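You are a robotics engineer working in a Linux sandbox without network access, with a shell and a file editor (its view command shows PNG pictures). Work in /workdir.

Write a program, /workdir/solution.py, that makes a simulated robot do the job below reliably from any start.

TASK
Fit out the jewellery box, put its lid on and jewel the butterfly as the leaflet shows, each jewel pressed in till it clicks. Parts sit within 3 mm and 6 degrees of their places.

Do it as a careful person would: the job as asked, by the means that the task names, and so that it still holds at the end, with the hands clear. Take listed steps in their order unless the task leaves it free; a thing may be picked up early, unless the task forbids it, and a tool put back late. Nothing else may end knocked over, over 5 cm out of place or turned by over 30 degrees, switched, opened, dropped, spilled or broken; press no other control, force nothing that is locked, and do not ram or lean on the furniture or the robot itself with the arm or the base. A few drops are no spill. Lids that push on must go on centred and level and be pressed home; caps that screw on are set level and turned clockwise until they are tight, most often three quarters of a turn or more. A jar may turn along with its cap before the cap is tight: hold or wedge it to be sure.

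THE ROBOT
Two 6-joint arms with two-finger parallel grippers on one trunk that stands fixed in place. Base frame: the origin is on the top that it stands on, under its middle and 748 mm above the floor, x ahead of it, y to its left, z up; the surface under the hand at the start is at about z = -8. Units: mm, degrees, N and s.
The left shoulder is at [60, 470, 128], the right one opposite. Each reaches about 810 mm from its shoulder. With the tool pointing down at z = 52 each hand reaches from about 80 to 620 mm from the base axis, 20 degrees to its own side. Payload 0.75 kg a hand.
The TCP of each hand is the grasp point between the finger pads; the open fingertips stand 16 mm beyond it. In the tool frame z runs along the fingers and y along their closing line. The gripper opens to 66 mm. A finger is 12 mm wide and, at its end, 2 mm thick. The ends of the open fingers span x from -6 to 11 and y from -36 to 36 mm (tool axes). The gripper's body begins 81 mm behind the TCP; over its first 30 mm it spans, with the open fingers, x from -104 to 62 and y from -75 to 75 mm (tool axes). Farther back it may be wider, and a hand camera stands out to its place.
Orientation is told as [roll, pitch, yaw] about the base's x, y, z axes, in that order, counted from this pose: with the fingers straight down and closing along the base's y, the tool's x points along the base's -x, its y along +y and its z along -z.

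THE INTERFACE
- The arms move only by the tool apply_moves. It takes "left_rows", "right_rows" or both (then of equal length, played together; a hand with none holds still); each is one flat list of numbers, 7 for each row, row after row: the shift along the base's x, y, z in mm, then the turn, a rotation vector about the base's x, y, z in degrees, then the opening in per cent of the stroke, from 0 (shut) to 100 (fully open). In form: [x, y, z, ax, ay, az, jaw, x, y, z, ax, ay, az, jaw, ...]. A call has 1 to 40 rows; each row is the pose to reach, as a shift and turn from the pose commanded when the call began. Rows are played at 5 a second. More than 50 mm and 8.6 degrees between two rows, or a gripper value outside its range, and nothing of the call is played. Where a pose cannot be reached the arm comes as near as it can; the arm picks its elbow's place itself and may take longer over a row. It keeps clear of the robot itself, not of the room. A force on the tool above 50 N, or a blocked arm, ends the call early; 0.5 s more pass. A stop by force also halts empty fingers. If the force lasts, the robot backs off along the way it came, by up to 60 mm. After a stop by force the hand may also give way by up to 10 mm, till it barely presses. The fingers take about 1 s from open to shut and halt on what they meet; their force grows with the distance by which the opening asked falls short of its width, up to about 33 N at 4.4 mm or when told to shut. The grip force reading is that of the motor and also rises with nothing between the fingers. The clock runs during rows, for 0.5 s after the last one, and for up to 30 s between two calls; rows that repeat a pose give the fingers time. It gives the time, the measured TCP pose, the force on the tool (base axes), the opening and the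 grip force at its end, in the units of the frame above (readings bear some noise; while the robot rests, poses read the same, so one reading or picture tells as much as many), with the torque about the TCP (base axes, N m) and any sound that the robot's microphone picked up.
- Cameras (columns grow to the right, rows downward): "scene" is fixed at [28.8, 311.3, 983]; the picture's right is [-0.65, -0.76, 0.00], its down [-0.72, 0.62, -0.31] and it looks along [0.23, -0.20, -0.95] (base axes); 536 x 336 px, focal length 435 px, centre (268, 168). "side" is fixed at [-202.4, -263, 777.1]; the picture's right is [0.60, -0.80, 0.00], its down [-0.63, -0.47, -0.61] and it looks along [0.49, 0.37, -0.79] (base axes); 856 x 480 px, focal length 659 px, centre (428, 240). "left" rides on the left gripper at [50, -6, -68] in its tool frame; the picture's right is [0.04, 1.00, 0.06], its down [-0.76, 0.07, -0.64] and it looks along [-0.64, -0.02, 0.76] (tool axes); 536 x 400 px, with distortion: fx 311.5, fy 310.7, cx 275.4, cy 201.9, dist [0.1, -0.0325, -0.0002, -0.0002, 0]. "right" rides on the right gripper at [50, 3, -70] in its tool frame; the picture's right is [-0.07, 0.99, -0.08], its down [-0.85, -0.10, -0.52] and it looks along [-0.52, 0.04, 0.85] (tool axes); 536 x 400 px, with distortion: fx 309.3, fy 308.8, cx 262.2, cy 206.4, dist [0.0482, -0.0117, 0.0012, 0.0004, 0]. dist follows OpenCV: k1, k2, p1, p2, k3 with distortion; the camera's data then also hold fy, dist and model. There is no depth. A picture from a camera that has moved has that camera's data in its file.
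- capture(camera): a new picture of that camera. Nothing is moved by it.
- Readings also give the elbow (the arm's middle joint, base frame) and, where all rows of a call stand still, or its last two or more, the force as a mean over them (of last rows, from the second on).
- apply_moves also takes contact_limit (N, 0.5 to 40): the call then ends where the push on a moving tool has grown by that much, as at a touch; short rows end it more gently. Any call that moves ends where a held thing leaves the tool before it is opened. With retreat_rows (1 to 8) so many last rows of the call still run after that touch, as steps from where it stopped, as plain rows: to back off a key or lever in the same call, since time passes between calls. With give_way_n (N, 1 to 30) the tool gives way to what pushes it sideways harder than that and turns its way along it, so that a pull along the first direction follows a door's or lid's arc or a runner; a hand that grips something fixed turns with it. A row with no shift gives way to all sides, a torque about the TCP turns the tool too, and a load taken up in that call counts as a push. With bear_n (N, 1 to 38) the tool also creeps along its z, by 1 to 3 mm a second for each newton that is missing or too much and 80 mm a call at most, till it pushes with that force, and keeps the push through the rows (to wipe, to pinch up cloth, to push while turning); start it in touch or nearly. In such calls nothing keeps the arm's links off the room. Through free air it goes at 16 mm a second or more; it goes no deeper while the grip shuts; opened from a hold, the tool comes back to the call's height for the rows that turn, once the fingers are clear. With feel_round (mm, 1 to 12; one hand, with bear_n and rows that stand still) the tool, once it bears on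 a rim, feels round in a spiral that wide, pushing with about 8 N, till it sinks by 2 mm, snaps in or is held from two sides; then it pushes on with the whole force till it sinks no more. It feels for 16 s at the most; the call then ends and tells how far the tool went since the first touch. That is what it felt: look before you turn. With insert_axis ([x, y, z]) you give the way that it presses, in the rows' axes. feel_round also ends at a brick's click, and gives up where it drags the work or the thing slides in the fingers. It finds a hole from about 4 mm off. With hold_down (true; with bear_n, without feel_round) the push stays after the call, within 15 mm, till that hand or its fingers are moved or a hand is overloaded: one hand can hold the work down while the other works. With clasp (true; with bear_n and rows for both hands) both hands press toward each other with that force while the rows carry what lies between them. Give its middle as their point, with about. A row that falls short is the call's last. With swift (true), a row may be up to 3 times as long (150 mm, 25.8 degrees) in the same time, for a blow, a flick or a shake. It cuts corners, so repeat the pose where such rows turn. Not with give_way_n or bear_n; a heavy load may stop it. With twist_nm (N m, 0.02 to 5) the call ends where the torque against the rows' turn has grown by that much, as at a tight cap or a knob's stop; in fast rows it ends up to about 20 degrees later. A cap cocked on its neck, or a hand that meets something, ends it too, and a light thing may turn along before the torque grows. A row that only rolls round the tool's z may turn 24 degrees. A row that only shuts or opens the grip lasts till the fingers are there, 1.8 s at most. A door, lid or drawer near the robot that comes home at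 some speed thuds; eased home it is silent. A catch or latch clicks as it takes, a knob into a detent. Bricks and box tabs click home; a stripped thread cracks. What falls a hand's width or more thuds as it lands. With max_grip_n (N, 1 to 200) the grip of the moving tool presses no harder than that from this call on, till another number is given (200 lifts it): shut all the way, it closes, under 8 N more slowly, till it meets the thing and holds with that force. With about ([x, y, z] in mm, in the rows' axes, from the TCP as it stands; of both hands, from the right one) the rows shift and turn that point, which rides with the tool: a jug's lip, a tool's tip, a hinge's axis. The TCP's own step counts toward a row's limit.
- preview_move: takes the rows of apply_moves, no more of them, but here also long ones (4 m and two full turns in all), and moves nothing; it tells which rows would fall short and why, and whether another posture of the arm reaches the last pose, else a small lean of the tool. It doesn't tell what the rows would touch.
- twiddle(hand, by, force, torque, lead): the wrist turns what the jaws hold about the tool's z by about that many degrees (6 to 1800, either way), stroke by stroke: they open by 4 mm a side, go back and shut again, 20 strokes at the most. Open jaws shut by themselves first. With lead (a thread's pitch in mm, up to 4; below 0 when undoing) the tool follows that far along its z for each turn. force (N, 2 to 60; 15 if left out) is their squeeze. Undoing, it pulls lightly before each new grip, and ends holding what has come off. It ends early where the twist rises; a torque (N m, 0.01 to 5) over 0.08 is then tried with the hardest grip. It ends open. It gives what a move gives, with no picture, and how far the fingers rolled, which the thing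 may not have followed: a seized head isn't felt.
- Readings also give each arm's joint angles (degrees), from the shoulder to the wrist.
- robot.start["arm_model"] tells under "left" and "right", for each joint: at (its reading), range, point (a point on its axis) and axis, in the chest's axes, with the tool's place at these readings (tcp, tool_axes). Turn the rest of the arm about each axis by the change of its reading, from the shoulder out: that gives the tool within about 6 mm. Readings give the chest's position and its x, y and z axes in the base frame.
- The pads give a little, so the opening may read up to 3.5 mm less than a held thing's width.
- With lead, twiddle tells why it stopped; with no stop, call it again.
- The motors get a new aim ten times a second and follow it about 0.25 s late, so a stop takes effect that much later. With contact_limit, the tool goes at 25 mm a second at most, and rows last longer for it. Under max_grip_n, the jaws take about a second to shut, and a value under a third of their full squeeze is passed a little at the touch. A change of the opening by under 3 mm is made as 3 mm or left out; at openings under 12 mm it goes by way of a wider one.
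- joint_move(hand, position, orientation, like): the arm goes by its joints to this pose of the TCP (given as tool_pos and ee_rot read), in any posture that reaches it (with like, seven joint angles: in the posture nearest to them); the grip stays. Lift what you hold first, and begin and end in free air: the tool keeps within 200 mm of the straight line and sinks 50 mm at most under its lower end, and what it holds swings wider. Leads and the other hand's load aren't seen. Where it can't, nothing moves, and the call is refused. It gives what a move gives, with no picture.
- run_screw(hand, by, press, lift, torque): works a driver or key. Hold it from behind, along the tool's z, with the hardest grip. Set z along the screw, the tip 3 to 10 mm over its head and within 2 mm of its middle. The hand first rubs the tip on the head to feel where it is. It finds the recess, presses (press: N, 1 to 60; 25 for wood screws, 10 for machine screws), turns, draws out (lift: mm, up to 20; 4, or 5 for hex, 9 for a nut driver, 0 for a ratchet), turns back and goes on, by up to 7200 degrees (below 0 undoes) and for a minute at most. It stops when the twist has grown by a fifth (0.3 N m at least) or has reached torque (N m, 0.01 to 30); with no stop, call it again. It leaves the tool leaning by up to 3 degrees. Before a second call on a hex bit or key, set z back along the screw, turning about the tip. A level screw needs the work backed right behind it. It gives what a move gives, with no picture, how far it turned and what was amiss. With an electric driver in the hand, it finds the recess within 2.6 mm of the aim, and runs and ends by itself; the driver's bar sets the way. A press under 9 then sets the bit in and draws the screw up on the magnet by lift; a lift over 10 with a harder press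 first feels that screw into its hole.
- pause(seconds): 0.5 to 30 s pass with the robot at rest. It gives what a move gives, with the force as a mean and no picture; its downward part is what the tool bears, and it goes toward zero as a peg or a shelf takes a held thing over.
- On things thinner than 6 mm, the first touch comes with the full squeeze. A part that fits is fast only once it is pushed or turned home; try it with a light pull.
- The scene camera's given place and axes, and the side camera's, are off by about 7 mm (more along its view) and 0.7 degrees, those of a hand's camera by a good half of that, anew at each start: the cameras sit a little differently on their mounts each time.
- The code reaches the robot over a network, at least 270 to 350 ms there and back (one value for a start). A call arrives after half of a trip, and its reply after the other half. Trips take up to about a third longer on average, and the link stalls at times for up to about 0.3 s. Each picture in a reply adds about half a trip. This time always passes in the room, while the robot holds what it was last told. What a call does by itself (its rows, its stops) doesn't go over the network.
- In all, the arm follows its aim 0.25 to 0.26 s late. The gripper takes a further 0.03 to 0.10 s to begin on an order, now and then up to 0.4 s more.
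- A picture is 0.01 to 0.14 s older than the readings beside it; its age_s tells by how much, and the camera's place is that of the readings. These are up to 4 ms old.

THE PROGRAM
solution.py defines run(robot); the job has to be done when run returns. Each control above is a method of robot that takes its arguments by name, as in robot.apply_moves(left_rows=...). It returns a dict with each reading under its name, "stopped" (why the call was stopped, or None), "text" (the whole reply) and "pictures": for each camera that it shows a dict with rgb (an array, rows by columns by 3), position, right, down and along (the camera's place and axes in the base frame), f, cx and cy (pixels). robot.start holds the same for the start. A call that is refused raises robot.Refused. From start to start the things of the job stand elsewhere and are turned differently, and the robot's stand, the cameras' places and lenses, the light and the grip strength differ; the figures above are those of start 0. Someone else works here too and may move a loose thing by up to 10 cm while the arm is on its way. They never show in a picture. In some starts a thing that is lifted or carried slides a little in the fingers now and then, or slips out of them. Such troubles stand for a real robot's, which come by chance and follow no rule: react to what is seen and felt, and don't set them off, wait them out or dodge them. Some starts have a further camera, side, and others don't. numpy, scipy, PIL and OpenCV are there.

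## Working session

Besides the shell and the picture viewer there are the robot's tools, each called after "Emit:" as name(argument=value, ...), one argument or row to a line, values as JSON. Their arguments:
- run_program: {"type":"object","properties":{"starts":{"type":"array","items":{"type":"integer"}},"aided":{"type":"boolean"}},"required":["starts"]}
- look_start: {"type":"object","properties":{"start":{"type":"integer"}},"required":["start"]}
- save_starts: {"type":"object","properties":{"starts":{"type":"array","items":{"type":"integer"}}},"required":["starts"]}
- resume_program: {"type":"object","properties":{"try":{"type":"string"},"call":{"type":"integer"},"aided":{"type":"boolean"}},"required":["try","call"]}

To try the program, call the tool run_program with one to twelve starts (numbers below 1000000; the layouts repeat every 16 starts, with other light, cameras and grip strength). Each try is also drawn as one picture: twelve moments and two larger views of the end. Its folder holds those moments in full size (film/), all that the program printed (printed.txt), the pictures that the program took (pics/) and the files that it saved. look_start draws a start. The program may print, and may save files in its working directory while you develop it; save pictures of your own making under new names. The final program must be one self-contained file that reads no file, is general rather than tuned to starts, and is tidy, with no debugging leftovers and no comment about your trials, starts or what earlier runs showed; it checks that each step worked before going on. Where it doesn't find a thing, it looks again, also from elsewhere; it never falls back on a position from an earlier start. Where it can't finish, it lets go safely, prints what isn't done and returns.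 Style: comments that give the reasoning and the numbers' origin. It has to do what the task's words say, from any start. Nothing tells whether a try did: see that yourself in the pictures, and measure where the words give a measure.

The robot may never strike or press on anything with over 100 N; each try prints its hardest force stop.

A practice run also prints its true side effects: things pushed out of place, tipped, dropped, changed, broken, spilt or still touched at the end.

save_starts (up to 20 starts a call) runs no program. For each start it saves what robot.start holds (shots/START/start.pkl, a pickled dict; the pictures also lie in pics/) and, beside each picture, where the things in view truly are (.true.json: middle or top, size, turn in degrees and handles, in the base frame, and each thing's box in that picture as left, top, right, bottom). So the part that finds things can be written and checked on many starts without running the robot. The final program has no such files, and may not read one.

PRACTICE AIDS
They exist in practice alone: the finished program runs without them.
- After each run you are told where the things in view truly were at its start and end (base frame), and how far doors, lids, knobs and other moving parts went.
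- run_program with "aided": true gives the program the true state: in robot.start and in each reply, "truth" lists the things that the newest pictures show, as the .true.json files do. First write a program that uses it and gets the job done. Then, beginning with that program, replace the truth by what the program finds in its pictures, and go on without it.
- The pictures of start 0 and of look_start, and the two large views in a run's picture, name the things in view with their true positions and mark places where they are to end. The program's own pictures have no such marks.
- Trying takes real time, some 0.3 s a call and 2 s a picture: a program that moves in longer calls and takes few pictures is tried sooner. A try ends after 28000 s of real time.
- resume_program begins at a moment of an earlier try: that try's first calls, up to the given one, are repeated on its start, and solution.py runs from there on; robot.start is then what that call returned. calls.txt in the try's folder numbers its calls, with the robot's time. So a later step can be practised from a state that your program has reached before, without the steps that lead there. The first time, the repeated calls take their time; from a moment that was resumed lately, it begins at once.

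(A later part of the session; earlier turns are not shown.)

```bash
cd /workdir && wc -l src/* && cat src/80_fit.py
```

```text
   127 src/10_geometry.py
   270 src/20_arm.py
   332 src/30_view.py
   138 src/40_shapes.py
   402 src/45_things.py
   245 src/50_bench.py
   200 src/60_stock.py
    87 src/70_plan.py
   291 src/80_fit.py
  2092 total

# ---------------------------------------------------------------------------------------------
# The job.
# ---------------------------------------------------------------------------------------------

class Fitter(Planner):
    """Picks the parts up, carries them and seats them."""

    def __init__(self, robot):
        super().__init__(robot)
        # (kind, host, seat) in the leaflet's order. The pad goes in the middle cell on the clasp's side.
        standing = FLOOR + DIVIDER_TOP
        self.steps = [("long divider", self.box, pose(Z * standing)),
                      *[("short divider", self.box, pose((x, 0, standing), rot_z(90))) for x in (SLOT_X, -SLOT_X)],
                      ("ring pad", self.box, pose((0, -(INNER_Y + DIVIDER_HALF) / 2, FLOOR + PAD_HALVES[2]))),
                      ("lid", self.box, pose(Z * LID_ON_BOX)),
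                      *[(kind, self.lid, pose(hole + Z * BEZEL))
                        for kind, pair in zip(JEWELS, LID_HOLES.reshape(-1, 2, 3)) for hole in pair]]

    def open_steps(self):
        return [(kind, host, seat) for kind, host, seat in self.steps
                if not any(part.seat is seat for part in host.guests)]

    def pick(self, arm, part, grasp, opening):
        def goal(back=0.0):
            return shifted(part.pose @ grasp.pose @ pose(Z * min(18 - back, 0)), up * min(back, 18))

        # The hand comes along its fingers, which keeps the part in the picture. The last stretch leads down in their
        # plane, so that neither brushes it.
        across = (part.pose @ grasp.pose)[:3, 1]
        up = unit(Z - across * across[2])
        self.travel(arm, self.lifted(arm, goal(40)))
        arm.jaws(opening)
        for back, doubt in ((40, 3), (22, 1)):
            arm.glide(goal(back), step=20)
            if not part.track([arm.look()], doubt, 0.625 * part.least_share):
                raise Trouble(f"the {part.name} is no longer where it was")
        arm.settle(goal(18), 1.0)
        self.failures.append(goal())                 # until it has worked
        arm.glide(goal(), step=4, learn=False)
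        arm.lower(goal(), 1.5)
        if arm.over(goal()) > 2.5:
            raise Trouble(f"the fingers met something on their way to the {part.name}")
        arm.jaws(0, max_grip_n=part.squeeze)
        if not 0.45 * grasp.width < arm.gap < grasp.width + 2:
            arm.jaws(opening)
            raise Trouble(f"the fingers missed the {part.name}")
        self.failures.pop()
        # The jaws centre and align the part; along their faces it stays as it is.
        off = pose_twist(inverse(arm.tool()) @ goal()) * (1, 0, 1, 0, 1, 0)
        arm.load, arm.grasp, arm.hold = part, grasp, twist_pose(off) @ inverse(grasp.pose)
        part.pressed, part.pushes, arm.hold_seen = False, 0, False
        self.check_hold(arm, arm.look())
        arm.glide(shifted(arm.tool(), Z * 35), step=6)

    def check_hold(self, arm, view):
        """See how the load sits in the fingers; it may have slid. False if that cannot be made out."""
        part, grip = arm.load, inverse(arm.hold) @ pose(TIP - 4 * Z)
        if arm.gap < 0.3 * arm.grasp.width:
            raise Trouble(f"the {part.name} has slipped out")
        fit = best_fit([part.in_hand(view, grip, not arm.hold_seen)], 0.85 * part.least_share)
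        if fit:
            part.pose, arm.hold, arm.hold_seen = fit.pose, inverse(arm.tool()) @ fit.pose, True
        return bool(fit)

    def let_go(self, arm, opening):
        arm.load.pose = arm.tool() @ arm.hold
        arm.load = None
        arm.jaws(opening)
        arm.glide(self.lifted(arm, arm.tool()))

    def set_down(self, arm):
        part = arm.load
        station = self.at_table(arm, part, arm.grasp, self.free_spot(arm, part))
        if station.pose is None:
            raise Trouble(f"there is no room to set the {part.name} down")
        self.travel(arm, shifted(station.pose @ inverse(arm.hold), Z * 25))
        self.check_hold(arm, arm.look())
        T = station.pose @ inverse(arm.hold)
        arm.glide(shifted(T, Z * 6), step=6)
        arm.lower(T, min(self.table + 2 - apply(T, TIP)[2], -4))
        if part in self.dividers:
            arm.bear(10)             # in case it has swivelled in the fingers, this stands it on its whole edge
        arm.bear(0)
        self.let_go(arm, station.opening)
        part.rests += 1
        self.failures += [T] * (part.rests > 3)      # three rests are enough to turn a jewel over

    def press(self, arm, part):
        """Push harder step by step, up to the part's force or a step beyond its click."""
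        try:
            for force in np.arange(8, part.press + 1, 4):
                clicked = arm.clicked
                arm.bear(force)
                # At a reading of 50 N the robot stops and backs off, which would pull at a part that it holds.
                if clicked or (arm.load and arm.push > 38):
                    break
            arm.bear(4)          # with no push left at all, the arm might pull
        except Trouble as trouble:
            print(trouble)

    def gone_in(self, arm, end, tries):
        """Whether the load, lowered toward this pose of the hand, has found its seat. If it seems so, it is pressed."""
        part, height = arm.load, arm.over(end)
        if part.guided[0] < height < part.guided[1] or arm.clicked:
            if not part.drop:
                self.press(arm, part)
            if arm.clicked or part not in self.jewels:
                return True
            # A jewel that has not clicked is either a tight fit, or its peg stands beside the hole.
            if arm.over(end) < height - 2.5:
                raise Trouble("the jewel has given way in the fingers")
            if height < 2 or tries:
                return True
        # A peg on the edge of its hole may still snap in as the push eases. Going on up would then lift the lid.
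        arm.glide(shifted(arm.tool(), Z * 2), learn=False)
        return arm.clicked

    def seat(self, arm):
        def goal(stage, nudge=(0, 0, 0)):
            return host.pose @ seat @ shifted(stage, nudge) @ inverse(arm.hold)

        def aim(height, doubt):
            if norm(pose_twist(arm.hold @ arm.grasp.pose)[3:]) > 15 or not arm.reaches(goal(stages[0][0])):
                raise Trouble(f"the {part.name} has swivelled in the fingers")
            self.travel(arm, goal(stages[0][0], Z * height))
            view = arm.look()
            known = self.check_hold(arm, view)
            # The lid fills the picture, so it goes by the last sight of the box and by touch.
            if part is not self.lid and not host.track([view.without([part])], doubt) and doubt > 1:
                host.lost = True
                raise Trouble(f"the {host.name} is no longer where it was")
            return known

        part, host = arm.load, arm.load.host
        station = self.at_seat(arm, part, arm.grasp, part.symmetry)
        if station.pose is None:
            raise Trouble(f"the seat of the {part.name} is out of reach")
        seat = inverse(host.pose) @ shifted(station.pose, -Z * part.drop)
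        stages = part.way_in(seat)
        for tries, nudge in enumerate(part.nudges):
            if not any([aim(45, 3), aim(6, 1)]) and tries:
                raise Trouble(f"the {part.name} has shifted in the fingers")
            way = [[goal(stage, nudge) for stage in stretch] for stretch in stages]
            end = shifted(way[-1][-1], Z * (part.drop - stages[-1][-1][2, 3]))
            if part.drop:
                end[2, 3] = (station.pose @ arm.grasp.pose)[2, 3]
            arm.glide(way[0][0], step=3)
            arm.settle(way[0][0])
            arm.clicked = False
            for stretch in (way[0][1:], *way[1:]):
                arm.glide(*stretch, step=1.7, learn=False)
                if arm.over(stretch[-1]) > 6:
                    break
            else:
                arm.lower(end, 1 if part.drop else part.guided[0] - 0.5)
            if self.gone_in(arm, end, tries):
                self.let_go(arm, station.opening)
                part.pressed = arm.clicked or part not in self.jewels
                return
            self.failures += [end] * (tries == 0)
            arm.glide(shifted(arm.tool(), Z * (8 - arm.over(way[0][0]))), step=4)
        raise Trouble(f"the {part.name} does not go in")

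    def push_home(self, part):
        """Press on top of a part in its seat with the tips of the shut fingers, and feel whether it is down."""
        def goal(height=0.0, side=1):
            return shifted(host.pose @ place, Z * (height - part.drop) + side * astray)

        host, arm, top = part.host, self.nearer_arm(part.pose[:3, 3]), Grasp(Z * part.hull[:, 2].max(), 90, 0, -5)
        astray = (part.pose - host.pose @ part.seat)[:3, 3] * (X + Y) * (part is self.pad)
        station = self.at_seat(arm, part, top, range(0, 360, 30))
        if station.pose is None:
            raise Trouble(f"the {part.name} is out of reach")
        place = inverse(host.pose) @ station.pose @ top.pose
        self.travel(arm, self.lifted(arm, goal()))
        arm.jaws(0)
        arm.glide(goal(45), step=20)
        if not host.track([arm.look().without([part])], 3):
            raise Trouble(f"the {host.name} is no longer where it was")
        arm.glide(goal(9), step=8)
        arm.settle(goal(9), 1.0)
        arm.clicked = False
        arm.lower(goal())
        self.press(arm, part)
        part.pressed = arm.clicked if part in self.jewels else arm.over(goal()) < 4
        part.pushes += 1
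        if astray.any():
            arm.glide(goal(arm.over(goal()) - 3, side=-1), step=1, learn=False)       # drags it to its middle
        arm.glide(self.lifted(arm, arm.tool()))

    def carry(self, part):
        """Take a part to its seat, or else to a place on the table from which that can be done."""
        arm, grasp, start, direct = self.plan(part)
        part.pose = start.pose
        self.pick(arm, part, grasp, start.opening)
        if not direct:
            return self.set_down(arm)
        try:
            self.seat(arm)
        except Trouble as trouble:
            if part is self.lid or not part.host.lost:
                raise
            print(f"{trouble}; looking again")
            self.locate(part.host, arm)
            self.seat(arm)

    def recover(self):
        """After a mishap: get the hand empty and clear."""
        arm = self.working
        if not arm:
            return
        if arm.load and arm.gap < 0.3 * arm.grasp.width:
            arm.load.pose = arm.tool() @ arm.hold
            arm.load.lost, arm.load = True, None
        self.travel(arm, self.lifted(arm, arm.tool()))
        if arm.load:
            self.set_down(arm)

    def review(self):
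        """Fitting one part may have disturbed another. Such a divider counts as loose again."""
        views = self.locate(self.box)
        for divider in self.dividers:
            self.box.guests.remove(divider)
            fit = divider.in_host(views)
            divider.pose = fit.pose if fit else self.box.pose @ divider.seat
            if fit and divider.within(divider.leeway):
                self.box.guests.append(divider)

    def accept(self, part):
        """Count a part as done, and see to what follows from that."""
        part.host.guests.append(part)
        if part is self.pad:
            self.review()
        elif part is self.lid:
            part.pose = level(part.loose_pose)       # the box may have been moved with it
            if not part.guests:
                self.take_stock()
        elif not self.open_steps():
            self.doubt_lid()

    def advance(self, kind, host, seat):
        """Look at the part for this step and do what it needs next. The step is done once it is seen in its seat."""
        part = self.fetch(kind, host, seat)
        if part.pressed and part.within(part.leeway):
            self.accept(part)
        elif part.pushes < 2 and (part.within(part.leeway) or part.within(part.in_seat)):
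            self.push_home(part)
        else:
            self.carry(part)

    def work(self):
        """Go through the steps in their order. Each gets twenty rounds, and a round with a mishap counts twice."""
        rounds, mishap = Counter(), False
        while self.open_steps():
            _, host, seat = self.open_steps()[0]
            rounds[id(seat)] += 1 + mishap
            if rounds[id(seat)] > 20:
                return
            try:
                if mishap:
                    self.recover()
                if not self.clasp_found:
                    self.calibrate()
                    self.find_clasp()
                elif mishap and not (host is self.box and norm((self.lid.pose - host.pose)[:2, 3]) < 120):
                    self.locate(host)        # it may have been pushed; but a box under its lid cannot be measured
                if not self.jewels:
                    self.take_stock()
                self.advance(*self.open_steps()[0])
                mishap = False
            except (Trouble, self.robot.Refused) as trouble:
                print(f"{trouble}; looking again")
                mishap = True

    def withdraw(self):
        """Get the hands empty and out of the way."""
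        for _ in range(3):
            try:
                self.recover()
                return self.park()
            except (Trouble, self.robot.Refused) as trouble:
                print(trouble)


def run(robot):
    fitter = Fitter(robot)
    fitter.work()
    fitter.withdraw()
    missing = [kind for kind, _, _ in fitter.open_steps()]
    print("Not fitted: " + ", ".join(missing) if missing else "All parts are fitted.")
```

```bash
cd /workdir && grep -n "===== 10" runs/033_start214/notes.txt | head -3; awk '/===== 10/{f=1} f' runs/033_start214/notes.txt | head -70 | cut -c1-220
```

```text
222:663 1553s ===== 10 small blue jewel
250:790 1888s ===== 10 small blue jewel
263:821 1964s ===== 10 small blue jewel
663 1553s ===== 10 small blue jewel
668 1566s inspect right True ['small blu'] [ 260.2 -185.6    3.8] y-80 t44 TRUE small blu [ 263 -185    3] y-81 t44 
668 1566s plan right lean -20 at [ 0.7  0.  -1.9] cost 19.34 open 28.00 VIA TABLE 2.3s
672 1580s track jewel 3 True 0.80/48 [ 0.1 -0.2  0.  -0.  -0.  -0. ]
674 1583s track jewel 1 True 0.76/45 [ 0.2  0.1  0.  -0.  -0.  -0.1]
677 1591s lower from [ 0.5 -0.8  1.1] to [ 0.5 -0.8  1.1] push 5.30
679 1592s check_hold gap 16.30 0.71/27 [ 0.1 -0.1  0.1  0.  -0.3  0. ]  slid [-0.  -0.1  0.3] [ 0.  -0.2  0. ] TRUE small blu [ 263 -185    3] y-84 t43
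683 1607s check_hold gap 16.00 0.88/22 [ 0.   0.1  2.5  0.  -0.1 -0. ]  slid [-0.  -0.   2.8] [ 0.  -0.2 -0. ] TRUE small blu [142 -44  28] y112 t2
688 1616s lower from [-1.1  0.8  6.2] to [-2.7  1.4  0.1] push 12.40
696 1640s inspect left FAILED ['small blu'] [140.9 -41.4   5. ] y100 t1 TRUE small blu [ 57 -87   4] y137 t87 
700 1650s inspect left FAILED ['small blu'] [568.3 159.1  10.4] y0 t0 TRUE small tea [341 168  59] y1 t0 
706 1665s inspect right True ['large tea', 'large pur'] [ 197.5 -213.7    5.1] y180 t180 TRUE large pur [ 200 -213    5] y145 t180 
710 1676s inspect right FAILED ['small pin', 'small tea', 'small blu', 'large tea', 'large pur'] [  11.7 -355.2   10.4] y0 t0 TRUE large pur [ 200 -213    5] y145 t180 
715 1692s inspect left FAILED ['small pin', 'small tea', 'small blu', 'large tea', 'large pur'] [326.2 192.9  62.4] y0 t0 TRUE small tea [341 168  59] y1 t0 
720 1708s inspect right FAILED ['small pin', 'small tea', 'small blu', 'large tea', 'large pur'] [  35.9 -362.6   10.4] y0 t0 TRUE large pur [ 200 -213    5] y145 t180 
760 1818s take_stock board [291.9 -77.2  -4.8] y-94 t0 [223  13]1 [262 -32]1 [259 -74]1 [ 197 -213]2 [568 195]2 [285  34]2 [552 110]2 [546 165]1 [511 163]1 [505 109]1 [517 125]2 [ 64 -80]5 [402 164]5 [338 -37]5 [306 -76]
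764 1829s inspect left True ['small blu'] [ 56.3 -85.1   3.9] y-108 t94 TRUE small blu [ 57 -87   3] y141 t93 
764 1829s plan left lean -60 at [ 3.   0.  -1.7] cost 108.07 open 28.00 VIA TABLE 3.3s
768 1844s track jewel 3 True 0.84/58 [-0.3  0.4  0.   0.  -0.  -0.8]
770 1846s track jewel 1 True 0.74/68 [-0.1 -0.1  0.   0.  -0.   0.1]
778 1866s lower from [1.3 1.9 4.3] to [0.9 2.4 4. ] push 12.60
778 1866s TROUBLE the fingers met something on their way to the jewel
786 1881s track lid 4 True 1.00/499 [-0.2  0.4  0.2  0.   0.   0.1]
786 1881s locate lid [310.1 166.1  55.1] y151 t0 TRUE butterfly [310 167  57] y152 t0
786 1881s MARK 
786 1881s ===== 4 lid
790 1888s inspect left True ['lid'] [310.6 165.9  55.2] y151 t0 TRUE butterfly [310 167  57] y152 t0 off [ 0.2 -0.2  0.3  0.3  0.  -0.1]
790 1888s MARK 
790 1888s ===== 10 small blue jewel
794 1898s inspect left True ['small blu'] [ 47.4 -76.4   4.2] y-139 t96 TRUE small blu [ 48 -78   3] y-53 t93 
794 1898s plan right lean -90 at [ 6.5 -0.1  0.1] cost 130.47 open 23.84 VIA TABLE 3.4s
799 1918s track jewel 3 True 0.64/58 [-0.7 -0.1  0.   0.  -0.  -1.5]
801 1921s track jewel 1 True 0.67/63 [ 0.1 -0.  -0.   0.  -0.  -0.1]
809 1941s lower from [-0.4  2.   3.7] to [-1.   2.2  3.6] push 19.00
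809 1941s TROUBLE the fingers met something on their way to the jewel
817 1958s track lid 4 True 1.00/519 [-0.2 -0.1  0.2 -0.  -0.  -0. ]
817 1958s locate lid [310.6 165.6  55.1] y151 t0 TRUE butterfly [310 167  57] y152 t0
817 1958s MARK 
817 1958s ===== 4 lid
821 1964s inspect left True ['lid'] [310.6 165.6  55.2] y151 t0 TRUE butterfly [310 167  57] y152 t0 off [-0.2  0.3  0.3 -0.  -0.   0.1]
821 1964s MARK 
821 1964s ===== 10 small blue jewel
825 1973s inspect left FAILED ['small blu'] [ 46.8 -76.5   4.2] y141 t96 TRUE small blu [ 24 -49   3] y120 t93 
829 1981s inspect left FAILED ['small pin', 'small tea', 'small blu', 'large tea', 'large pur'] [402.5 164.7  62.5] y0 t0 TRUE small tea [341 168  59] y1 t0 
833 1992s inspect left FAILED ['small pin', 'small tea', 'small blu', 'large tea', 'large pur'] [338.4 -38.   10.4] y0 t0 TRUE large tea [265 -32  10] y88 t0 
837 2003s inspect left FAILED ['small pin', 'small tea', 'small blu', 'large tea', 'large pur'] [306.1 -76.3  10.4] y0 t0 TRUE large tea [263 -74  10] y115 t0 
841 2013s inspect left FAILED ['small pin', 'small tea', 'small blu', 'large tea', 'large pur'] [350.   84.   62.5] y0 t0 TRUE small pin [327 135  59] y54 t0 
847 2033s inspect right FAILED ['small pin', 'small tea', 'small blu', 'large tea', 'large pur'] [ 265.8 -273.9   10.4] y0 t0 TRUE large pur [ 200 -213    5] y145 t180 
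852 2049s inspect left FAILED ['small pin', 'small tea', 'small blu', 'large tea', 'large pur'] [281.5 223.1  62.5] y0 t0 TRUE small tea [295 193  58] y-148 t0 
857 2067s inspect right FAILED ['small pin', 'small tea', 'small blu', 'large tea', 'large pur'] [ 413.  -280.    10.4] y0 t0 TRUE large pur [ 200 -213    5] y145 t180 
861 2077s inspect right FAILED ['small pin', 'small tea', 'small blu', 'large tea', 'large pur'] [ 352.5 -277.9   10.4] y0 t0 TRUE large pur [ 200 -213    5] y145 t180 
866 2095s inspect left FAILED ['small pin', 'small tea', 'small blu', 'large tea', 'large pur'] [528.  183.9  10.4] y0 t0 TRUE small tea [341 168  59] y1 t0 
870 2108s inspect left FAILED ['small pin', 'small tea', 'small blu', 'large tea', 'large pur'] [366.6 -40.   10.4] y0 t0 TRUE large tea [265 -32  10] y88 t0 
874 2119s inspect left FAILED ['small pin', 'small tea', 'small blu', 'large tea', 'large pur'] [364.1 192.9  62.5] y0 t0 TRUE small tea [341 168  59] y1 t0 
879 2140s inspect right FAILED ['small pin', 'small tea', 'small blu', 'large tea', 'large pur'] [ 376.7 -362.6   10.4] y0 t0 TRUE large pur [ 200 -213    5] y145 t180 
919 2247s take_stock board [291.4 -77.1  -4.8] y-94 t0 [223  13]1 [262 -32]1 [259 -74]1 [ 197 -213]2 [568 195]2 [285  34]2 [552 110]2 [546 165]1 [511 163]1 [505 109]1 [517 125]2 [  62 -104]2 [ 243 -308]1 [540 129]1 [532 
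923 2256s inspect left FAILED ['small blu'] [532.  111.3  10.4] y0 t0 TRUE small tea [341 168  59] y1 t0 
928 2269s inspect right FAILED ['small pin', 'small tea', 'small blu', 'large tea', 'large pur'] [  84.3 -362.7   10.4] y0 t0 TRUE large pur [ 200 -213    5] y145 t180 
933 2288s inspect left FAILED ['small pin', 'small tea', 'small blu', 'large tea', 'large pur'] [546.1 187.9  10.4] y0 t0 TRUE small tea [341 168  59] y1 t0 
938 2306s inspect right FAILED ['small pin', 'small tea', 'small blu', 'large tea', 'large pur'] [ 338.4 -336.4   10.4] y0 t0 TRUE large pur [ 200 -213    5] y145 t180 
943 2325s track lid 3 True 1.00/272 [ 0.2 -0.3 -0.4 -0.  -0.  -0.1]
943 2325s in_host 1.00/272 [ 0.2 -0.3 -0.4 -0.  -0.  -0.1]
943 2325s inspect left FAILED ['small pin', 'small tea', 'small blu', 'large tea', 'large pur'] [376.3 125.9  62.3] y-0 t0 TRUE small pin [327 135  59] y54 t0 off [19.4 -3.1  3.  -0.   0.  -1.3]
947 2336s inspect left FAILED ['small pin', 'small tea', 'small blu', 'large tea', 'large pur'] [402.4 166.6  62.7] y0 t0 TRUE small tea [341 168  59] y1 t0 
952 2356s inspect right FAILED ['small pin', 'small tea', 'small blu', 'large tea', 'large pur'] [  11.7 -362.7   10.4] y0 t0 TRUE large pur [ 200 -213    5] y145 t180 
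957 2378s inspect left FAILED ['small pin', 'small tea', 'small blu', 'large tea', 'large pur'] [306.1 -76.3  10.4] y0 t0 TRUE large tea [263 -74  10] y115 t0 
961 2389s inspect left FAILED ['small pin', 'small tea', 'small blu', 'large tea', 'large pur'] [338.4 -38.   10.4] y0 t0 TRUE large tea [265 -32  10] y88 t0 
965 2400s inspect left FAILED ['small pin', 'small tea', 'small blu', 'large tea', 'large pur'] [366.6 -40.   10.4] y0 t0 TRUE large tea [265 -32  10] y88 t0 
969 2417s inspect left FAILED ['small pin', 'small tea', 'small blu', 'large tea', 'large pur'] [528.  183.9  10.4] y0 t0 TRUE small tea [341 168  59] y1 t0 
973 2428s inspect left FAILED ['small pin', 'small tea', 'small blu', 'large tea', 'large pur'] [277.3 217.1  62.7] y0 t0 TRUE small tea [295 193  58] y-148 t0 
```

```bash
cd /workdir && cat src/50_bench.py src/60_stock.py src/70_plan.py
```

```text
# ---------------------------------------------------------------------------------------------
# The bench: how the hands get about without touching anything, and how they are calibrated.
# ---------------------------------------------------------------------------------------------

CRUISE = 105.0           # of the lowest point of hand and load over the table; the lidded box is 82 mm high
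TRUNK_RADIUS = 60.0


def finger_points(gap):
    """Points on the outside of both fingers, which widen like wedges from their tips (tool frame)."""
    points = WEDGE + Y * gap / 2
    return np.vstack([points, points * MIRROR_Y])


WEDGE = np.array([(x, y, TIP[2] - back) for back in (0, 3, 6, 10, 15, 21, 28, 36, 45, 54)
                  for x in np.linspace(-3.5 - 0.36 * back, 7.5 + 0.2 * back, 4) for y in (0.1 * back, 2 + 0.44 * back)])


def hand_turn(yaw, lean=(0, 0, 0)):
    """The fingers pointing down, turned by the yaw and then leant by a rotation vector."""
    return rot(lean) @ rot_z(yaw) @ FINGERS_DOWN


class Bench:
    """The arms and the things, with the ways to look at those and to calibrate on them."""

    def __init__(self, robot):
        self.robot = robot
        self.left, self.right = self.arms = Arm(robot, "left"), Arm(robot, "right")
        self.working = None
        self.table = -5.0
        self.box, self.board, self.lid, self.pad = Box(), Board(), Lid(), Pad()
        self.dividers = [Divider("long divider", 80.5), Divider("short divider", 55.5), Divider("short divider", 55.5)]
        self.jewels = []
        self.sightings = []
        self.blanks = []         # places where a part was looked for in vain
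        self.failures = []       # poses of a hand at which a grip or a fitting went wrong

    def parts(self):
        return [*self.dividers, self.pad, self.lid, *self.jewels]

    def placed(self, but=None):
        """The things that are known to lie about, but for one and its guests."""
        moving = [self.left.load, self.right.load] + ([but, *but.guests] if but else [])
        return [thing for thing in (self.box, self.board, *self.parts()) if not thing.lost and thing not in moving]

    def gaps(self, points, but=None):
        """How near these points come to the trunk, to the leaflet and to each block of the things close by."""
        # The leaflet stands behind the kit and leans back; the wall here is a safe stand-in for it.
        behind = max([420] + [apply(thing.pose, thing.hull)[:, 0].max() + 15 for thing in self.placed()
                              if thing is but or thing not in self.jewels])
        gaps = [norm(points[:, :2]).min() - TRUNK_RADIUS, behind + (points @ (-1, 0, 0.5)).min() - 0.5 * self.table]
        for thing in self.placed(but):
            if norm(points - thing.pose[:3, 3]).min() < norm(thing.hull).max() + 60:
                gaps += list(thing.distances(points).min(0))
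        return np.array(gaps)

    def hand_gaps(self, T, opening, but=None):
        """The same for a hand, and the table. The coarse points of its body count as 8 mm nearer."""
        fingers, body = apply(T, finger_points(opening)), apply(T, HAND_POINTS)
        return np.r_[self.gaps(fingers, but), fingers[:, 2].min() - self.table + 2,
                     self.gaps(body, but) - 8, body[:, 2].min() - self.table - 8]

    def nearer_arm(self, point):
        return min(self.arms, key=lambda arm: norm(arm.shoulder - point))

    def lifted(self, arm, T):
        return shifted(T, Z * max(self.table + CRUISE - arm.lowest(T), 0))

    def park(self):
        if self.working:
            self.travel(self.working, pose((300, 1.15 * self.working.shoulder[1], 230), FINGERS_DOWN))
        self.working = None

    def travel(self, arm, T):
        """Bring a hand to a pose in free air, over the top of the things, while the other keeps out of the way."""
        if self.working is not arm:
            self.park()
        self.working = arm
        if not arm.aim_known:
            # It may have been stopped by the trunk; 190 mm from its axis the hand is free to turn.
            up = self.lifted(arm, arm.tool())
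            arm.glide(up, shifted(up, unit(up[:3, 3] * (X + Y)) * max(190 - norm(up[:2, 3]), 0)), step=20)
            arm.rehome(arm.tool())
        start = arm.tool()
        if norm((T - start)[:2, 3]) < 25 and np.abs(wrap(arm.joints_for(T) - arm.q)).max() < 15:
            return arm.glide(T, step=20)
        arm.swing(self.lifted(arm, start), self.lifted(arm, T), T)

    def viewpoints(self, arm, point, distance, aside=0.0):
        """Poses of a hand in reach, with their joints, from which its camera sees a point above the fingers."""
        sight = apply(arm.mount, unit((aside, -0.4 if arm.load else -0.22, 1)) * distance)
        leans = np.vstack([(0, 0, 0), ring(14, 6), ring(28, 8)])
        for yaw, lean in itertools.product(range(-180, 180, 20), leans):
            R = hand_turn(yaw, lean)
            T = pose(point - R @ sight, R)
            if arm.lowest(T) > self.table + (CRUISE if arm.load else 0.3 * min(distance, 200)) and arm.margin(T) > 3:
                yield T, arm.joints_for(T)

    def hidden(self, point, T, arm):
        """Whether something stands between a point and the camera of a hand at this pose."""
        way = unit((T @ arm.mount)[:3, 3] - point)
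        return self.gaps(point + np.outer(np.arange(24, 100, 3), way)).min() < 2

    def look_at(self, arm, point, distance, way=-Z, unlike=()):
        """A picture of a point, taken about along a way, with little travel, and not from where others were."""
        def cost(option):
            eye = (option[0] @ arm.mount)[:3, 3]
            crowd = sum(max(28 - angle_between(eye - point, view.pose[:3, 3] - point), 0) for view in unlike)
            return angle_between(point - eye, way) + 0.15 * np.abs(option[1] - arm.q).max() + 2 * crowd

        if arm.opening < STROKE and not arm.load:
            arm.jaws(STROKE)
        for stretch in (1, 1.25, 1.6, 2, 2.5):
            clear = (T for T, _ in sorted(self.viewpoints(arm, point, distance * stretch), key=cost)
                     if self.hand_gaps(T, STROKE).min() > 0.11 * min(distance, 200))
            options = list(itertools.islice(clear, 25))
            if options:
                self.travel(arm, min(options, key=lambda T: self.hidden(point, T, arm)))
                return arm.look().without([arm.load] if arm.load else [])
        raise Trouble(f"the {arm.name} camera cannot get a view of {np.round(point)}")

    def circle(self, arm, point, count):
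        """Pictures of a point from poses as unlike each other as can be, so that every joint's error shows."""
        options = []
        for distance, aside in itertools.product(range(220, 500, 50), (0, 0.4, -0.4)):
            if (distance < 330 and not aside) or len(options) < 60:
                options += [(T, q) for T, q in self.viewpoints(arm, point, distance, aside)
                            if angle_between((T @ arm.mount)[:3, 3] - point, Z) < 54
                            and self.hand_gaps(T, STROKE).min() > 24]
        if not options:
            return
        joints = np.array([q for _, q in options]) * (2, 1.5, 1, 2, 2, 1)
        chosen = [norm(joints - joints.mean(0)).argmin()]
        while len(chosen) < count:
            chosen.append(norm(joints[:, None] - joints[chosen]).min(1).argmax())
        for index in sorted(chosen, key=lambda index: joints[index, 5] * -np.sign(arm.q[5])):
            self.travel(arm, options[index][0])
            yield arm.look()

    def height(self, thing):
        """How high the origin of box or lid is over the table."""
        return 0.0 if thing is self.box else LID_ON_BOX if self.lid.pressed else LID_FACE

    def spot(self, thing, views, middle, radius):
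        """The box or the lid in pictures whose own pose may be centimetres and degrees off; or None."""
        middle = np.r_[middle[:2], self.table + self.height(thing)]
        guesses = scan(views, thing.edges(Z * 1000), middle, radius, range(0, 360, 4), 4, 4)
        fits = [fit_pose(views, thing.edges, T, (15, 15, 15, 4, 4, 4), COARSE, grid([0], [0], (-10, 0, 10)))
                for _, T in guesses]
        return best_fit([fit for fit in fits if fit.found > 170 - 8 * len(thing.guests)], 0.8)

    def sight(self, thing, view, middle, radius):
        fit = self.spot(thing, [view], middle, radius)
        if fit:
            self.sightings.append((thing, view, inverse(view.pose) @ fit.pose))
            thing.pose, thing.lost = level(fit.pose), False
        return fit

    def adjust(self):
        """Fit the arms' errors and the table's height so that box and lid lie level and alike in all pictures.

        True if all but one of them agree in the end; otherwise something was moved in between.
        """
        spread = np.r_[np.tile([1, 0.5, 0.5, 3, 3, 4, 6, 6, 6, 0.5, 0.5, 0.5, 2, 2, 2, 0.4, 0.4, 0.4], 2), 8]
        pairs = np.array([(i, j) for i, j in itertools.combinations(range(len(self.sightings)), 2)
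                          if self.sightings[i][0] is self.sightings[j][0]], int).reshape(-1, 2)
        heights = [self.height(thing) for thing, _, _ in self.sightings]

        def misses(values, scale):
            self.left.errors, self.right.errors, (rise,) = np.split(values * spread, (18, 36))
            self.table = rise - 5
            T = np.array([view.arm.tool(view.q) @ view.arm.mount @ seen for _, view, seen in self.sightings])
            places = np.c_[T[:, :2, 3], heading(T[:, :, 0].T)]
            apart = places[pairs[:, 0]] - places[pairs[:, 1]]
            apart[:, 2] = 2 * wrap(apart[:, 2], 180)
            # One picture gives a place to about 0.5 mm and a tilt to about 0.006.
            off = np.r_[(T[:, 2, 3] - heights - self.table) / 0.5, T[:, :2, 2].ravel() / 0.006, apart.ravel() / 1.5]
            return np.r_[np.sign(off) * scale * np.sqrt(np.log1p((off / scale) ** 2)), values]

        values = np.zeros(37)
        for scale in (20, 6, 1.5):
            best = least_squares(misses, values, args=(scale,), max_nfev=15, ftol=1e-4)
            values = best.x
        misses(values, scale)
        for arm, slope in zip(self.arms, np.split(best.jac / spread, (18, 36), axis=1)):
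            arm.certainty = slope.T @ slope
        seen_at = {}
        for thing, view, seen in self.sightings:
            view.arm.register(view)
            T = view.pose @ seen
            thing.pose = pose((*T[:2, 3], self.table + self.height(thing)), rot_z(heading(T[:3, 0])))
            seen_at.setdefault(thing, []).append(T[:2, 3])
        return sum((norm(places - np.median(places, 0)) > 5).sum() for places in seen_at.values()) < 2

    def polish(self, arm, views, things):
        """Refine an arm's errors on the edges of things that stand level, in pictures from all round."""
        def moved(k, values):
            *shift, yaw = values[18 + 4 * k:][:4]
            return things[k].pose @ pose(shift, rot_z(yaw))

        def place(view, k, values):
            return inverse(arm.tool(view.q, arm.errors + values[:18]) @ arm.mount) @ moved(k, values)

        views = [view for view in views if view.arm is arm]
        covariance = block_diag(np.linalg.inv(arm.certainty), *[np.diag([3, 3, 0.4, 2]) ** 2] * len(things))
        fit = fit_edges([(view, thing.edges, partial(place, view, k))
                         for view in views for k, thing in enumerate(things)], covariance, FINE)
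        arm.errors = arm.errors + fit.values[:18]
        for k, thing in enumerate(things):
            thing.pose = moved(k, fit.values)
        for view in views:
            arm.register(view)

    def calibrate(self):
        """Find the errors of cameras and arms, and where box and lid lie."""
        views = {arm: [] for arm in self.arms}
        for arm in self.arms:
            arm.rehome(shifted(arm.tool(), Z * 15))
            for opening in (20, 42, STROKE):
                arm.jaws(opening)
                views[arm].append(arm.look())
            arm.fit_mount(views[arm])
        self.working = self.right
        for _ in range(4):
            self.sightings, missing = [], [self.box, self.lid]
            for point in grid((280, 200, 340), (150, 400, 0, 570, 280, -150)):
                if missing:
                    view = self.look_at(self.left, point, 380)
                    missing = [thing for thing in missing if not self.sight(thing, view, point, 220)]
            if missing:
                raise Trouble(f"the {missing[0].name} is nowhere to be seen")
            # The left hand sees the box both before and after the right one, so a move in between would show.
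            for arm, thing, count in ((self.left, self.lid, 6), (self.left, self.box, 8),
                                      (self.right, self.box, 10), (self.left, self.box, 2)):
                for view in self.circle(arm, thing.pose[:3, 3] + Z * 30 * (thing is self.box), count):
                    self.sight(thing, view, thing.pose[:3, 3], 130)
                    views[arm].append(view)
            if self.adjust():
                for arm in self.arms:
                    arm.balance(views[arm])
                return
            self.left.errors = self.right.errors = np.zeros(18)
        raise Trouble("the pictures of box and lid do not agree")

# ---------------------------------------------------------------------------------------------
# Finding the things, and finding them again when they have moved.
# ---------------------------------------------------------------------------------------------

class Stock(Bench):
    """Keeps track of where everything lies."""

    clasp_found = False

    def close_views(self, arm, point, distance, ways=(-Z, -Z), unlike=()):
        first = self.look_at(arm, point, distance, ways[0], unlike)
        return [first, self.look_at(arm, point, distance, ways[1], [*unlike, first])]

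    def doubt_lid(self):
        """Count the lid as loose till it is seen to be still home."""
        if self.lid.done:
            self.box.guests.remove(self.lid)
            self.box.pose[2, 3] = self.table

    def locate(self, thing, arm=None):
        """Search for box or lid round its last place, then measure it from close by. Gives those close views."""
        self.doubt_lid()
        middle, facing, views, thing.lost = thing.pose[:3, 3], thing.pose[:3, 0], [], True
        arm = arm or self.nearer_arm(middle)
        for shift in np.vstack([(0, 0, 0), ring(80, 4), Y * 220, Y * -220]):
            views.append(self.look_at(arm, middle + shift, 320, unlike=views[-1:]))
            fit = self.spot(thing, views[-1:], middle + shift, 170) or self.spot(thing, views, middle, 170)
            if not fit:
                continue
            if thing is self.lid:
                thing.pressed &= fit.pose[2, 3] > self.table + BOX_TOP - 12         # in case it has come off again
            # The box looks alike both ways round, but being pushed does not turn it that far.
            yaw = heading(fit.pose[:3, 0]) + 180 * (thing is self.box and fit.pose[:3, 0] @ facing < 0)
< truncated lines 280-288 >
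...rom all round it and if need be by more."""
        views = [view for thing, view, seen in self.sightings
                 if thing is self.box and norm((view.pose @ seen - self.box.pose)[:3, 3]) < 5]
        for side in (1, -1, 1, -1, 0):
            votes = sum(self.box.clasp_votes(view) for view in views)
            if abs(votes) > 0.3 * abs(side):
                self.box.pose, self.clasp_found = self.box.pose @ pose(R=rot_z(180 * (votes < 0))), True
                return
            wall = apply(self.box.pose, (0, side * BOX_Y, 35))
            views.append(self.look_at(self.nearer_arm(wall), wall, 230, self.box.pose[:3, :3] @ (0, -side, -1),
                                      views[-2:]))
        raise Trouble("the clasp cannot be made out")

    def survey(self, wide):
        """Pictures of the parts' side of the bench, which is to the right of the box; or of all of it."""
        rows = np.arange(-500, 700, 110) if wide else self.box.pose[1, 3] + np.arange(-420, 0, 110)
        views = []
        for k, y in enumerate(rows[::-1]):
            for x in (200, 340)[::(-1) ** k]:
                point = np.array([x, y, self.table + 15])
                views.append(self.look_at(self.nearer_arm(point), point, 260))
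        return views

    def find_board(self, views, middle, radius):
        hits = scan(views, board_edges(Z), middle, radius, range(0, 360, 3), 3)
        fit = best_fit([fit_pose(views, board_edges, T, (4, 4, 1, 0.1, 0.1, 3), FINE) for _, T in hits], 0.45)
        if fit:
            self.board.pose, self.board.lost = fit.pose, False

    def find_dividers(self, views, middle, radius):
        for divider in self.dividers:
            if not divider.done:
                hits = [hit for floor in (BOARD_TOP, 0) for hit in
                        scan(views, divider.edges(Z), middle + Z * (floor + DIVIDER_TOP), radius, range(0, 180, 2), 2)]
                fit = best_fit([fit_pose(views, divider.edges, T, (4, 3, 2, 0.1, 0.5, 2), FINE)
                                for score, T in hits if score > 0.2], 0.8)
                divider.lost = not fit
                if fit:
                    divider.pose = fit.pose
                    views = [view.without([divider]) for view in views]

    def leads(self, views, middle, radius, search, colours, width):
        """(strength, place, colour) of what may be a part of this width on the table or on the box, the best first."""
        found = []
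        known = [thing for thing in self.placed() if thing is not self.board]
        for floor, reach, hidden in ((middle, radius, known),
                                     (self.box.pose[:3, 3] + Z * (20 + 32 * self.lid.pressed), 130, self.lid.guests)):
            cell = 1.35 + width / 48
            places = level_grid(floor + Z * (8 + width / 4), cell, int(2 * reach / cell))
            flat = [top_down(view.without(hidden), places) for view in views]
            # Many things are grey, so a grey spot counts for less.
            found += [(strength * (0.7 if colour == GREY else 1), place, colour)
                      for colour in colours for strength, place in spots(flat, places, colour, width)
                      if (floor is middle) != (np.abs(apply(inverse(self.box.pose), place)[:2]) < (BOX_X, BOX_Y)).all()]
        found = [lead for lead in found if lead[0] > (0.07 if search else 0.13) and norm(lead[1]) > TRUNK_RADIUS + 20]
        return sorted(found, key=self.promise, reverse=True)

    def promise(self, lead):
        """Spots at the far back are likely drawings on the leaflet, and places tried in vain make way for others."""
        strength, place, _ = lead
        return strength * 0.4 ** ((place[0] > 440) + sum(norm((place - blank)[:2]) < 15 for blank in self.blanks))

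    def find_pad(self, views, middle, radius, search):
        self.pad.lost = True
        for _, place, _ in self.leads(views, middle, radius, search, [PURPLE], 80)[:3]:
            self.pad.pose = pose(place)
            if self.inspect(self.pad, self.nearer_arm(place)):
                return

    def find_jewels(self, views, middle, radius, search):
        # A faint spot does not show in every survey, so earlier ones are kept; only the last search starts afresh.
        self.jewels = [jewel for jewel in self.jewels if jewel.done or (search < 2 and not jewel.lost)]
        most = len(self.jewels) - len(self.lid.guests) + 16 + 5 * search
        leads = self.leads(views, middle, radius, search, [GREY, *HUES] + [DARK] * bool(search), 32)
        for strength, place, _ in leads:
            colours = {lead[2] for lead in leads if norm(lead[1] - place) < 15 and lead[0] > 0.7 * strength}
            if search > 1 or colours & {GREY, DARK}:
                colours = HUES
            jewel = Jewel([kind for kind in JEWELS if JEWELS[kind][1] in colours], pose(place))
            if len(self.jewels) < most and not jewel.near(self.jewels, 15):
                self.jewels.append(jewel)

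    def take_stock(self, search=0):
        """Find the board and all loose parts but the lid. The first time, the arms are also calibrated there.

        A first search for a missing part also follows up faint spots; a second one covers the whole bench.
        """
        wide = search > 1
        views, first_time = self.survey(wide), self.board.lost
        middle = np.array([290, 100 if wide else self.box.pose[1, 3] - 250, self.table])
        area = middle, 620 if wide else 280
        self.find_board(views, *area)
        self.find_dividers([view.without([self.box]) for view in views], *area)
        # The metal back of a jewel mirrors the table, so it takes pictures from all round to bring it out.
        if (first_time or (search and self.pad.done)) and not self.board.lost:
            for arm, count in ((self.right, 6), (self.left, 4)):
                views += self.circle(arm, self.board.pose[:3, 3], count)
                if first_time:
                    self.polish(arm, views, [thing for thing in (self.board, *self.dividers) if not thing.lost])
        if not self.pad.done:
            self.find_pad(views, *area, search)
        if self.pad.done or not self.jewels:
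            self.find_jewels(views, *area, search)

    def inspect(self, part, arm):
        """Look closely at a part, and at its host if it is in or on that. False if the part is not there."""
        part.lost, host, fit = True, part.host, None
        ways = np.array(part.sight_lines) @ rot_z(heading(part.pose[:3, 0])).T
        views = self.close_views(arm, part.pose[:3, 3], part.look_from, ways)
        hosted = host and part is not self.lid and norm(part.off_seat()[:3]) < 30
        if hosted:
            place = inverse(host.pose) @ part.pose
            if not host.track([view.without([part]) for view in views], 3):
                self.locate(host, arm)
                views = self.close_views(arm, (host.pose @ place)[:3, 3], part.look_from, ways)
            part.pose = host.pose @ place
            fit = part.in_host(views)
        fit = fit or part.recognise(views)
        if not fit and part.doubtful:
            fit = part.recognise(self.close_views(arm, part.pose[:3, 3], part.look_from, ways, views))
        if fit:
            part.pose = fit.pose
            # A doubtful jewel that rests on nothing known is a drawing on the leaflet; one in a filled hole is no news.
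            part.lost = part in self.jewels and (not (hosted or self.ground(part) or fit.worth > 0.8)
                                                 or part.near(self.lid.guests, 8))
        if part.lost:
            self.blanks.append(part.pose[:3, 3])
        return not part.lost

    def ground(self, jewel):
        """Two pictures leave a jewel's height in doubt, so rest it on table, board or lid. False if it is on none."""
        floors = [0, BOARD_TOP]
        if not self.board.lost:
            place = apply(inverse(self.board.pose), jewel.pose[:3, 3])[:2]
            beyond = (np.abs(place) - (BOARD_X, BOARD_Y)).max()
            floors = [0] * int(beyond > -6) + [BOARD_TOP] * int(beyond < 6)
            if norm(BOARD_HOLES[:, :2] - place).min() < 7 and tilt(jewel.pose) < 5:
                floors = [BOARD_TOP + BEZEL - PEG_END]
        rise = min(self.table + np.r_[floors, LID_ON_BOX - 2] - apply(jewel.pose, jewel.hull)[:, 2].min(), key=abs)
        if abs(rise) < 5:
            jewel.pose = shifted(jewel.pose, Z * 0.85 * rise)
        return abs(rise) < 5

    def fetch(self, kind, host, seat):
        """A loose part of this kind, freshly seen; the one that was on its way to this seat comes first."""
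        fitter = self.nearer_arm((host.pose @ seat)[:3, 3])
        for search in range(3):
            if search and kind in self.lid.kinds:
                self.locate(self.lid)
            elif search:
                self.take_stock(search)
            for part in sorted(self.parts(), key=lambda part: (part.seat is not seat, len(part.kinds) > 2)):
                if kind in part.kinds and not part.done and not part.lost:
                    part.host, part.seat, place = host, seat, part.pose[:3, 3]
                    arm = fitter if norm((fitter.shoulder - place)[:2]) < 600 else self.nearer_arm(place)
                    if self.inspect(part, arm) and kind in part.kinds:
                        return part
        raise Trouble(f"the {kind} is nowhere to be seen")

# ---------------------------------------------------------------------------------------------
# Choosing hand and grip. Costs are in points; setting a part down to take it anew costs REGRASP.
# ---------------------------------------------------------------------------------------------

REGRASP = 30.0
Station = namedtuple("Station", "cost pose opening")       # a part's pose, and how far the fingers open there


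class Planner(Stock):
    """Finds the cheapest way for a part to its seat: at once, or by way of the table."""

    def strain(self, arm, T):
        """The cost of an awkward posture, and of one that is within 50 mm or 50 degrees of a failure."""
        lean, slant = angle_between(T[:3, 2], -Z), abs(90 - angle_between(T[:3, 1], Z))
        margin = arm.margin(shifted(T, Z * 20)) if lean < 46 and slant < 30 else -1
        if margin <= 0:
            return np.inf
        likeness = sum(max(1 - np.linalg.norm((T - failure) * (0.8, 0.8, 0.8, 0.02)), 0) for failure in self.failures)
        return 0.25 * lean + 0.4 * slant + 1.5 * max(12 - margin, 0) + 12 * likeness

    def best_station(self, arm, part, grasp, options, limit=np.inf):
        """Of some (cost, pose) for a part, that where the hand has the easiest posture and the most room."""
        best = Station(np.inf, None, None)
        for cost, T in sorted(((cost + self.strain(arm, T @ grasp.pose), T) for cost, T in options if cost < limit),
                              key=lambda option: option[0]):
            for slack, fine in ((5, 0), (2.5, 4)):
                if cost + fine < min(best.cost, limit):
                    gaps = self.hand_gaps(T @ grasp.pose, grasp.width + 2 * slack, part)
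                    total = cost + fine + 0.6 * ((6 - gaps).clip(0) ** 2).sum()
                    if total < best.cost and gaps.min() > -2:
                        best = Station(total, T, grasp.width + 2 * slack)
        return best

    def at_seat(self, arm, part, grasp, turns):
        """The best way to get to a part's seat. The nearer the camera is to the host's middle, the more it sees."""
        seats = [shifted(part.seat, Z * part.drop) @ pose(R=rot_z(yaw)) for yaw in turns]
        options = [(0.1 * norm(apply(T @ grasp.pose, 30 * X)[:2]), part.host.pose @ T) for T in seats]
        return self.best_station(arm, part, grasp, options if abs(grasp.lean) <= part.most_lean else [])

    def at_table(self, arm, part, grasp, spot, limit=np.inf):
        """The best way to set a part down at a spot, as nearly upright as the grip allows."""
        options = []
        for lean in range(-45, 46, 5):
            R = hand_turn(0, Y * lean) @ grasp.pose[:3, :3].T
            # The cost grows with each rest, or an easy grip that gains nothing might win over and over.
            cost = REGRASP * (1 + part.rests / 4) * (1 + part.turns_left(angle_between(R[:, 2], Z)))
            place = (*spot, self.table - (part.hull @ R[2]).min())
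            for T in [pose(place, rot_z(yaw) @ R) for yaw in range(0, 360, 20) if cost < limit]:
                outline = np.vstack([part.hull * share for share in (0.25, 0.5, 0.75, 1)])
                options.append((cost + ((12 - self.gaps(apply(T, outline), part)).clip(0) ** 2).sum(), T))
        return self.best_station(arm, part, grasp, options, limit)

    def free_spot(self, arm, part):
        """A clear place on the table that both this hand and the one nearer to the seat can reach."""
        seat = (part.host.pose @ part.seat)[:3, 3]
        # Beyond the board, which lies some 300 mm to the right of the box, are things that do not belong to the kit.
        places = grid(range(130, 400, 10), np.arange(self.box.pose[1, 3] - 340, 660, 10), [self.table + 8])
        gaps = [thing.distances(places).min(1) for thing in self.placed(part)]
        room = np.min([norm(places) - TRUNK_RADIUS, *gaps], 0)
        cost = 0.03 * (norm(part.hull[:, :2]).max() + 50 - room).clip(0) ** 2 + 0.03 * norm(places - part.pose[:3, 3])
        for user in (arm, self.nearer_arm(seat)):
            # With the fingers straight down an arm reaches from 170 to 585 mm.
            cost += 0.01 * (np.abs(norm((places - user.shoulder)[:, :2]) - 380) - 140).clip(0) ** 2
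        return places[cost.argmin(), :2]

    def plan(self, part):
        """The hand, the grip and the station for picking a part up, and whether it then goes straight to its seat."""
        grasps = part.grasps()
        seatings = {(arm, grasp): self.at_seat(arm, part, grasp, part.symmetry).cost
                    for arm in self.arms for grasp in grasps}
        easiest = min(seatings.values())
        if easiest == np.inf:
            raise Trouble(f"no hand reaches the seat of the {part.name}")
        best, choice = np.inf, None
        for arm in self.arms:
            spot = self.free_spot(arm, part)
            for grasp in sorted(grasps, key=lambda grasp: (grasp.cost, abs(grasp.lean))):
                start = self.best_station(arm, part, grasp, [(grasp.cost, T) for T in part.alike(part.pose)], best)
                if start.cost < best:
                    direct = seatings[arm, grasp] - easiest
                    onward = min(direct, self.at_table(arm, part, grasp, spot, min(direct, best - start.cost)).cost)
                    if start.cost + onward < best:
                        best, choice = start.cost + onward, (arm, grasp, start, onward == direct)
        if not choice:
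            raise Trouble(f"no hand can get at the {part.name}")
        return choice
```

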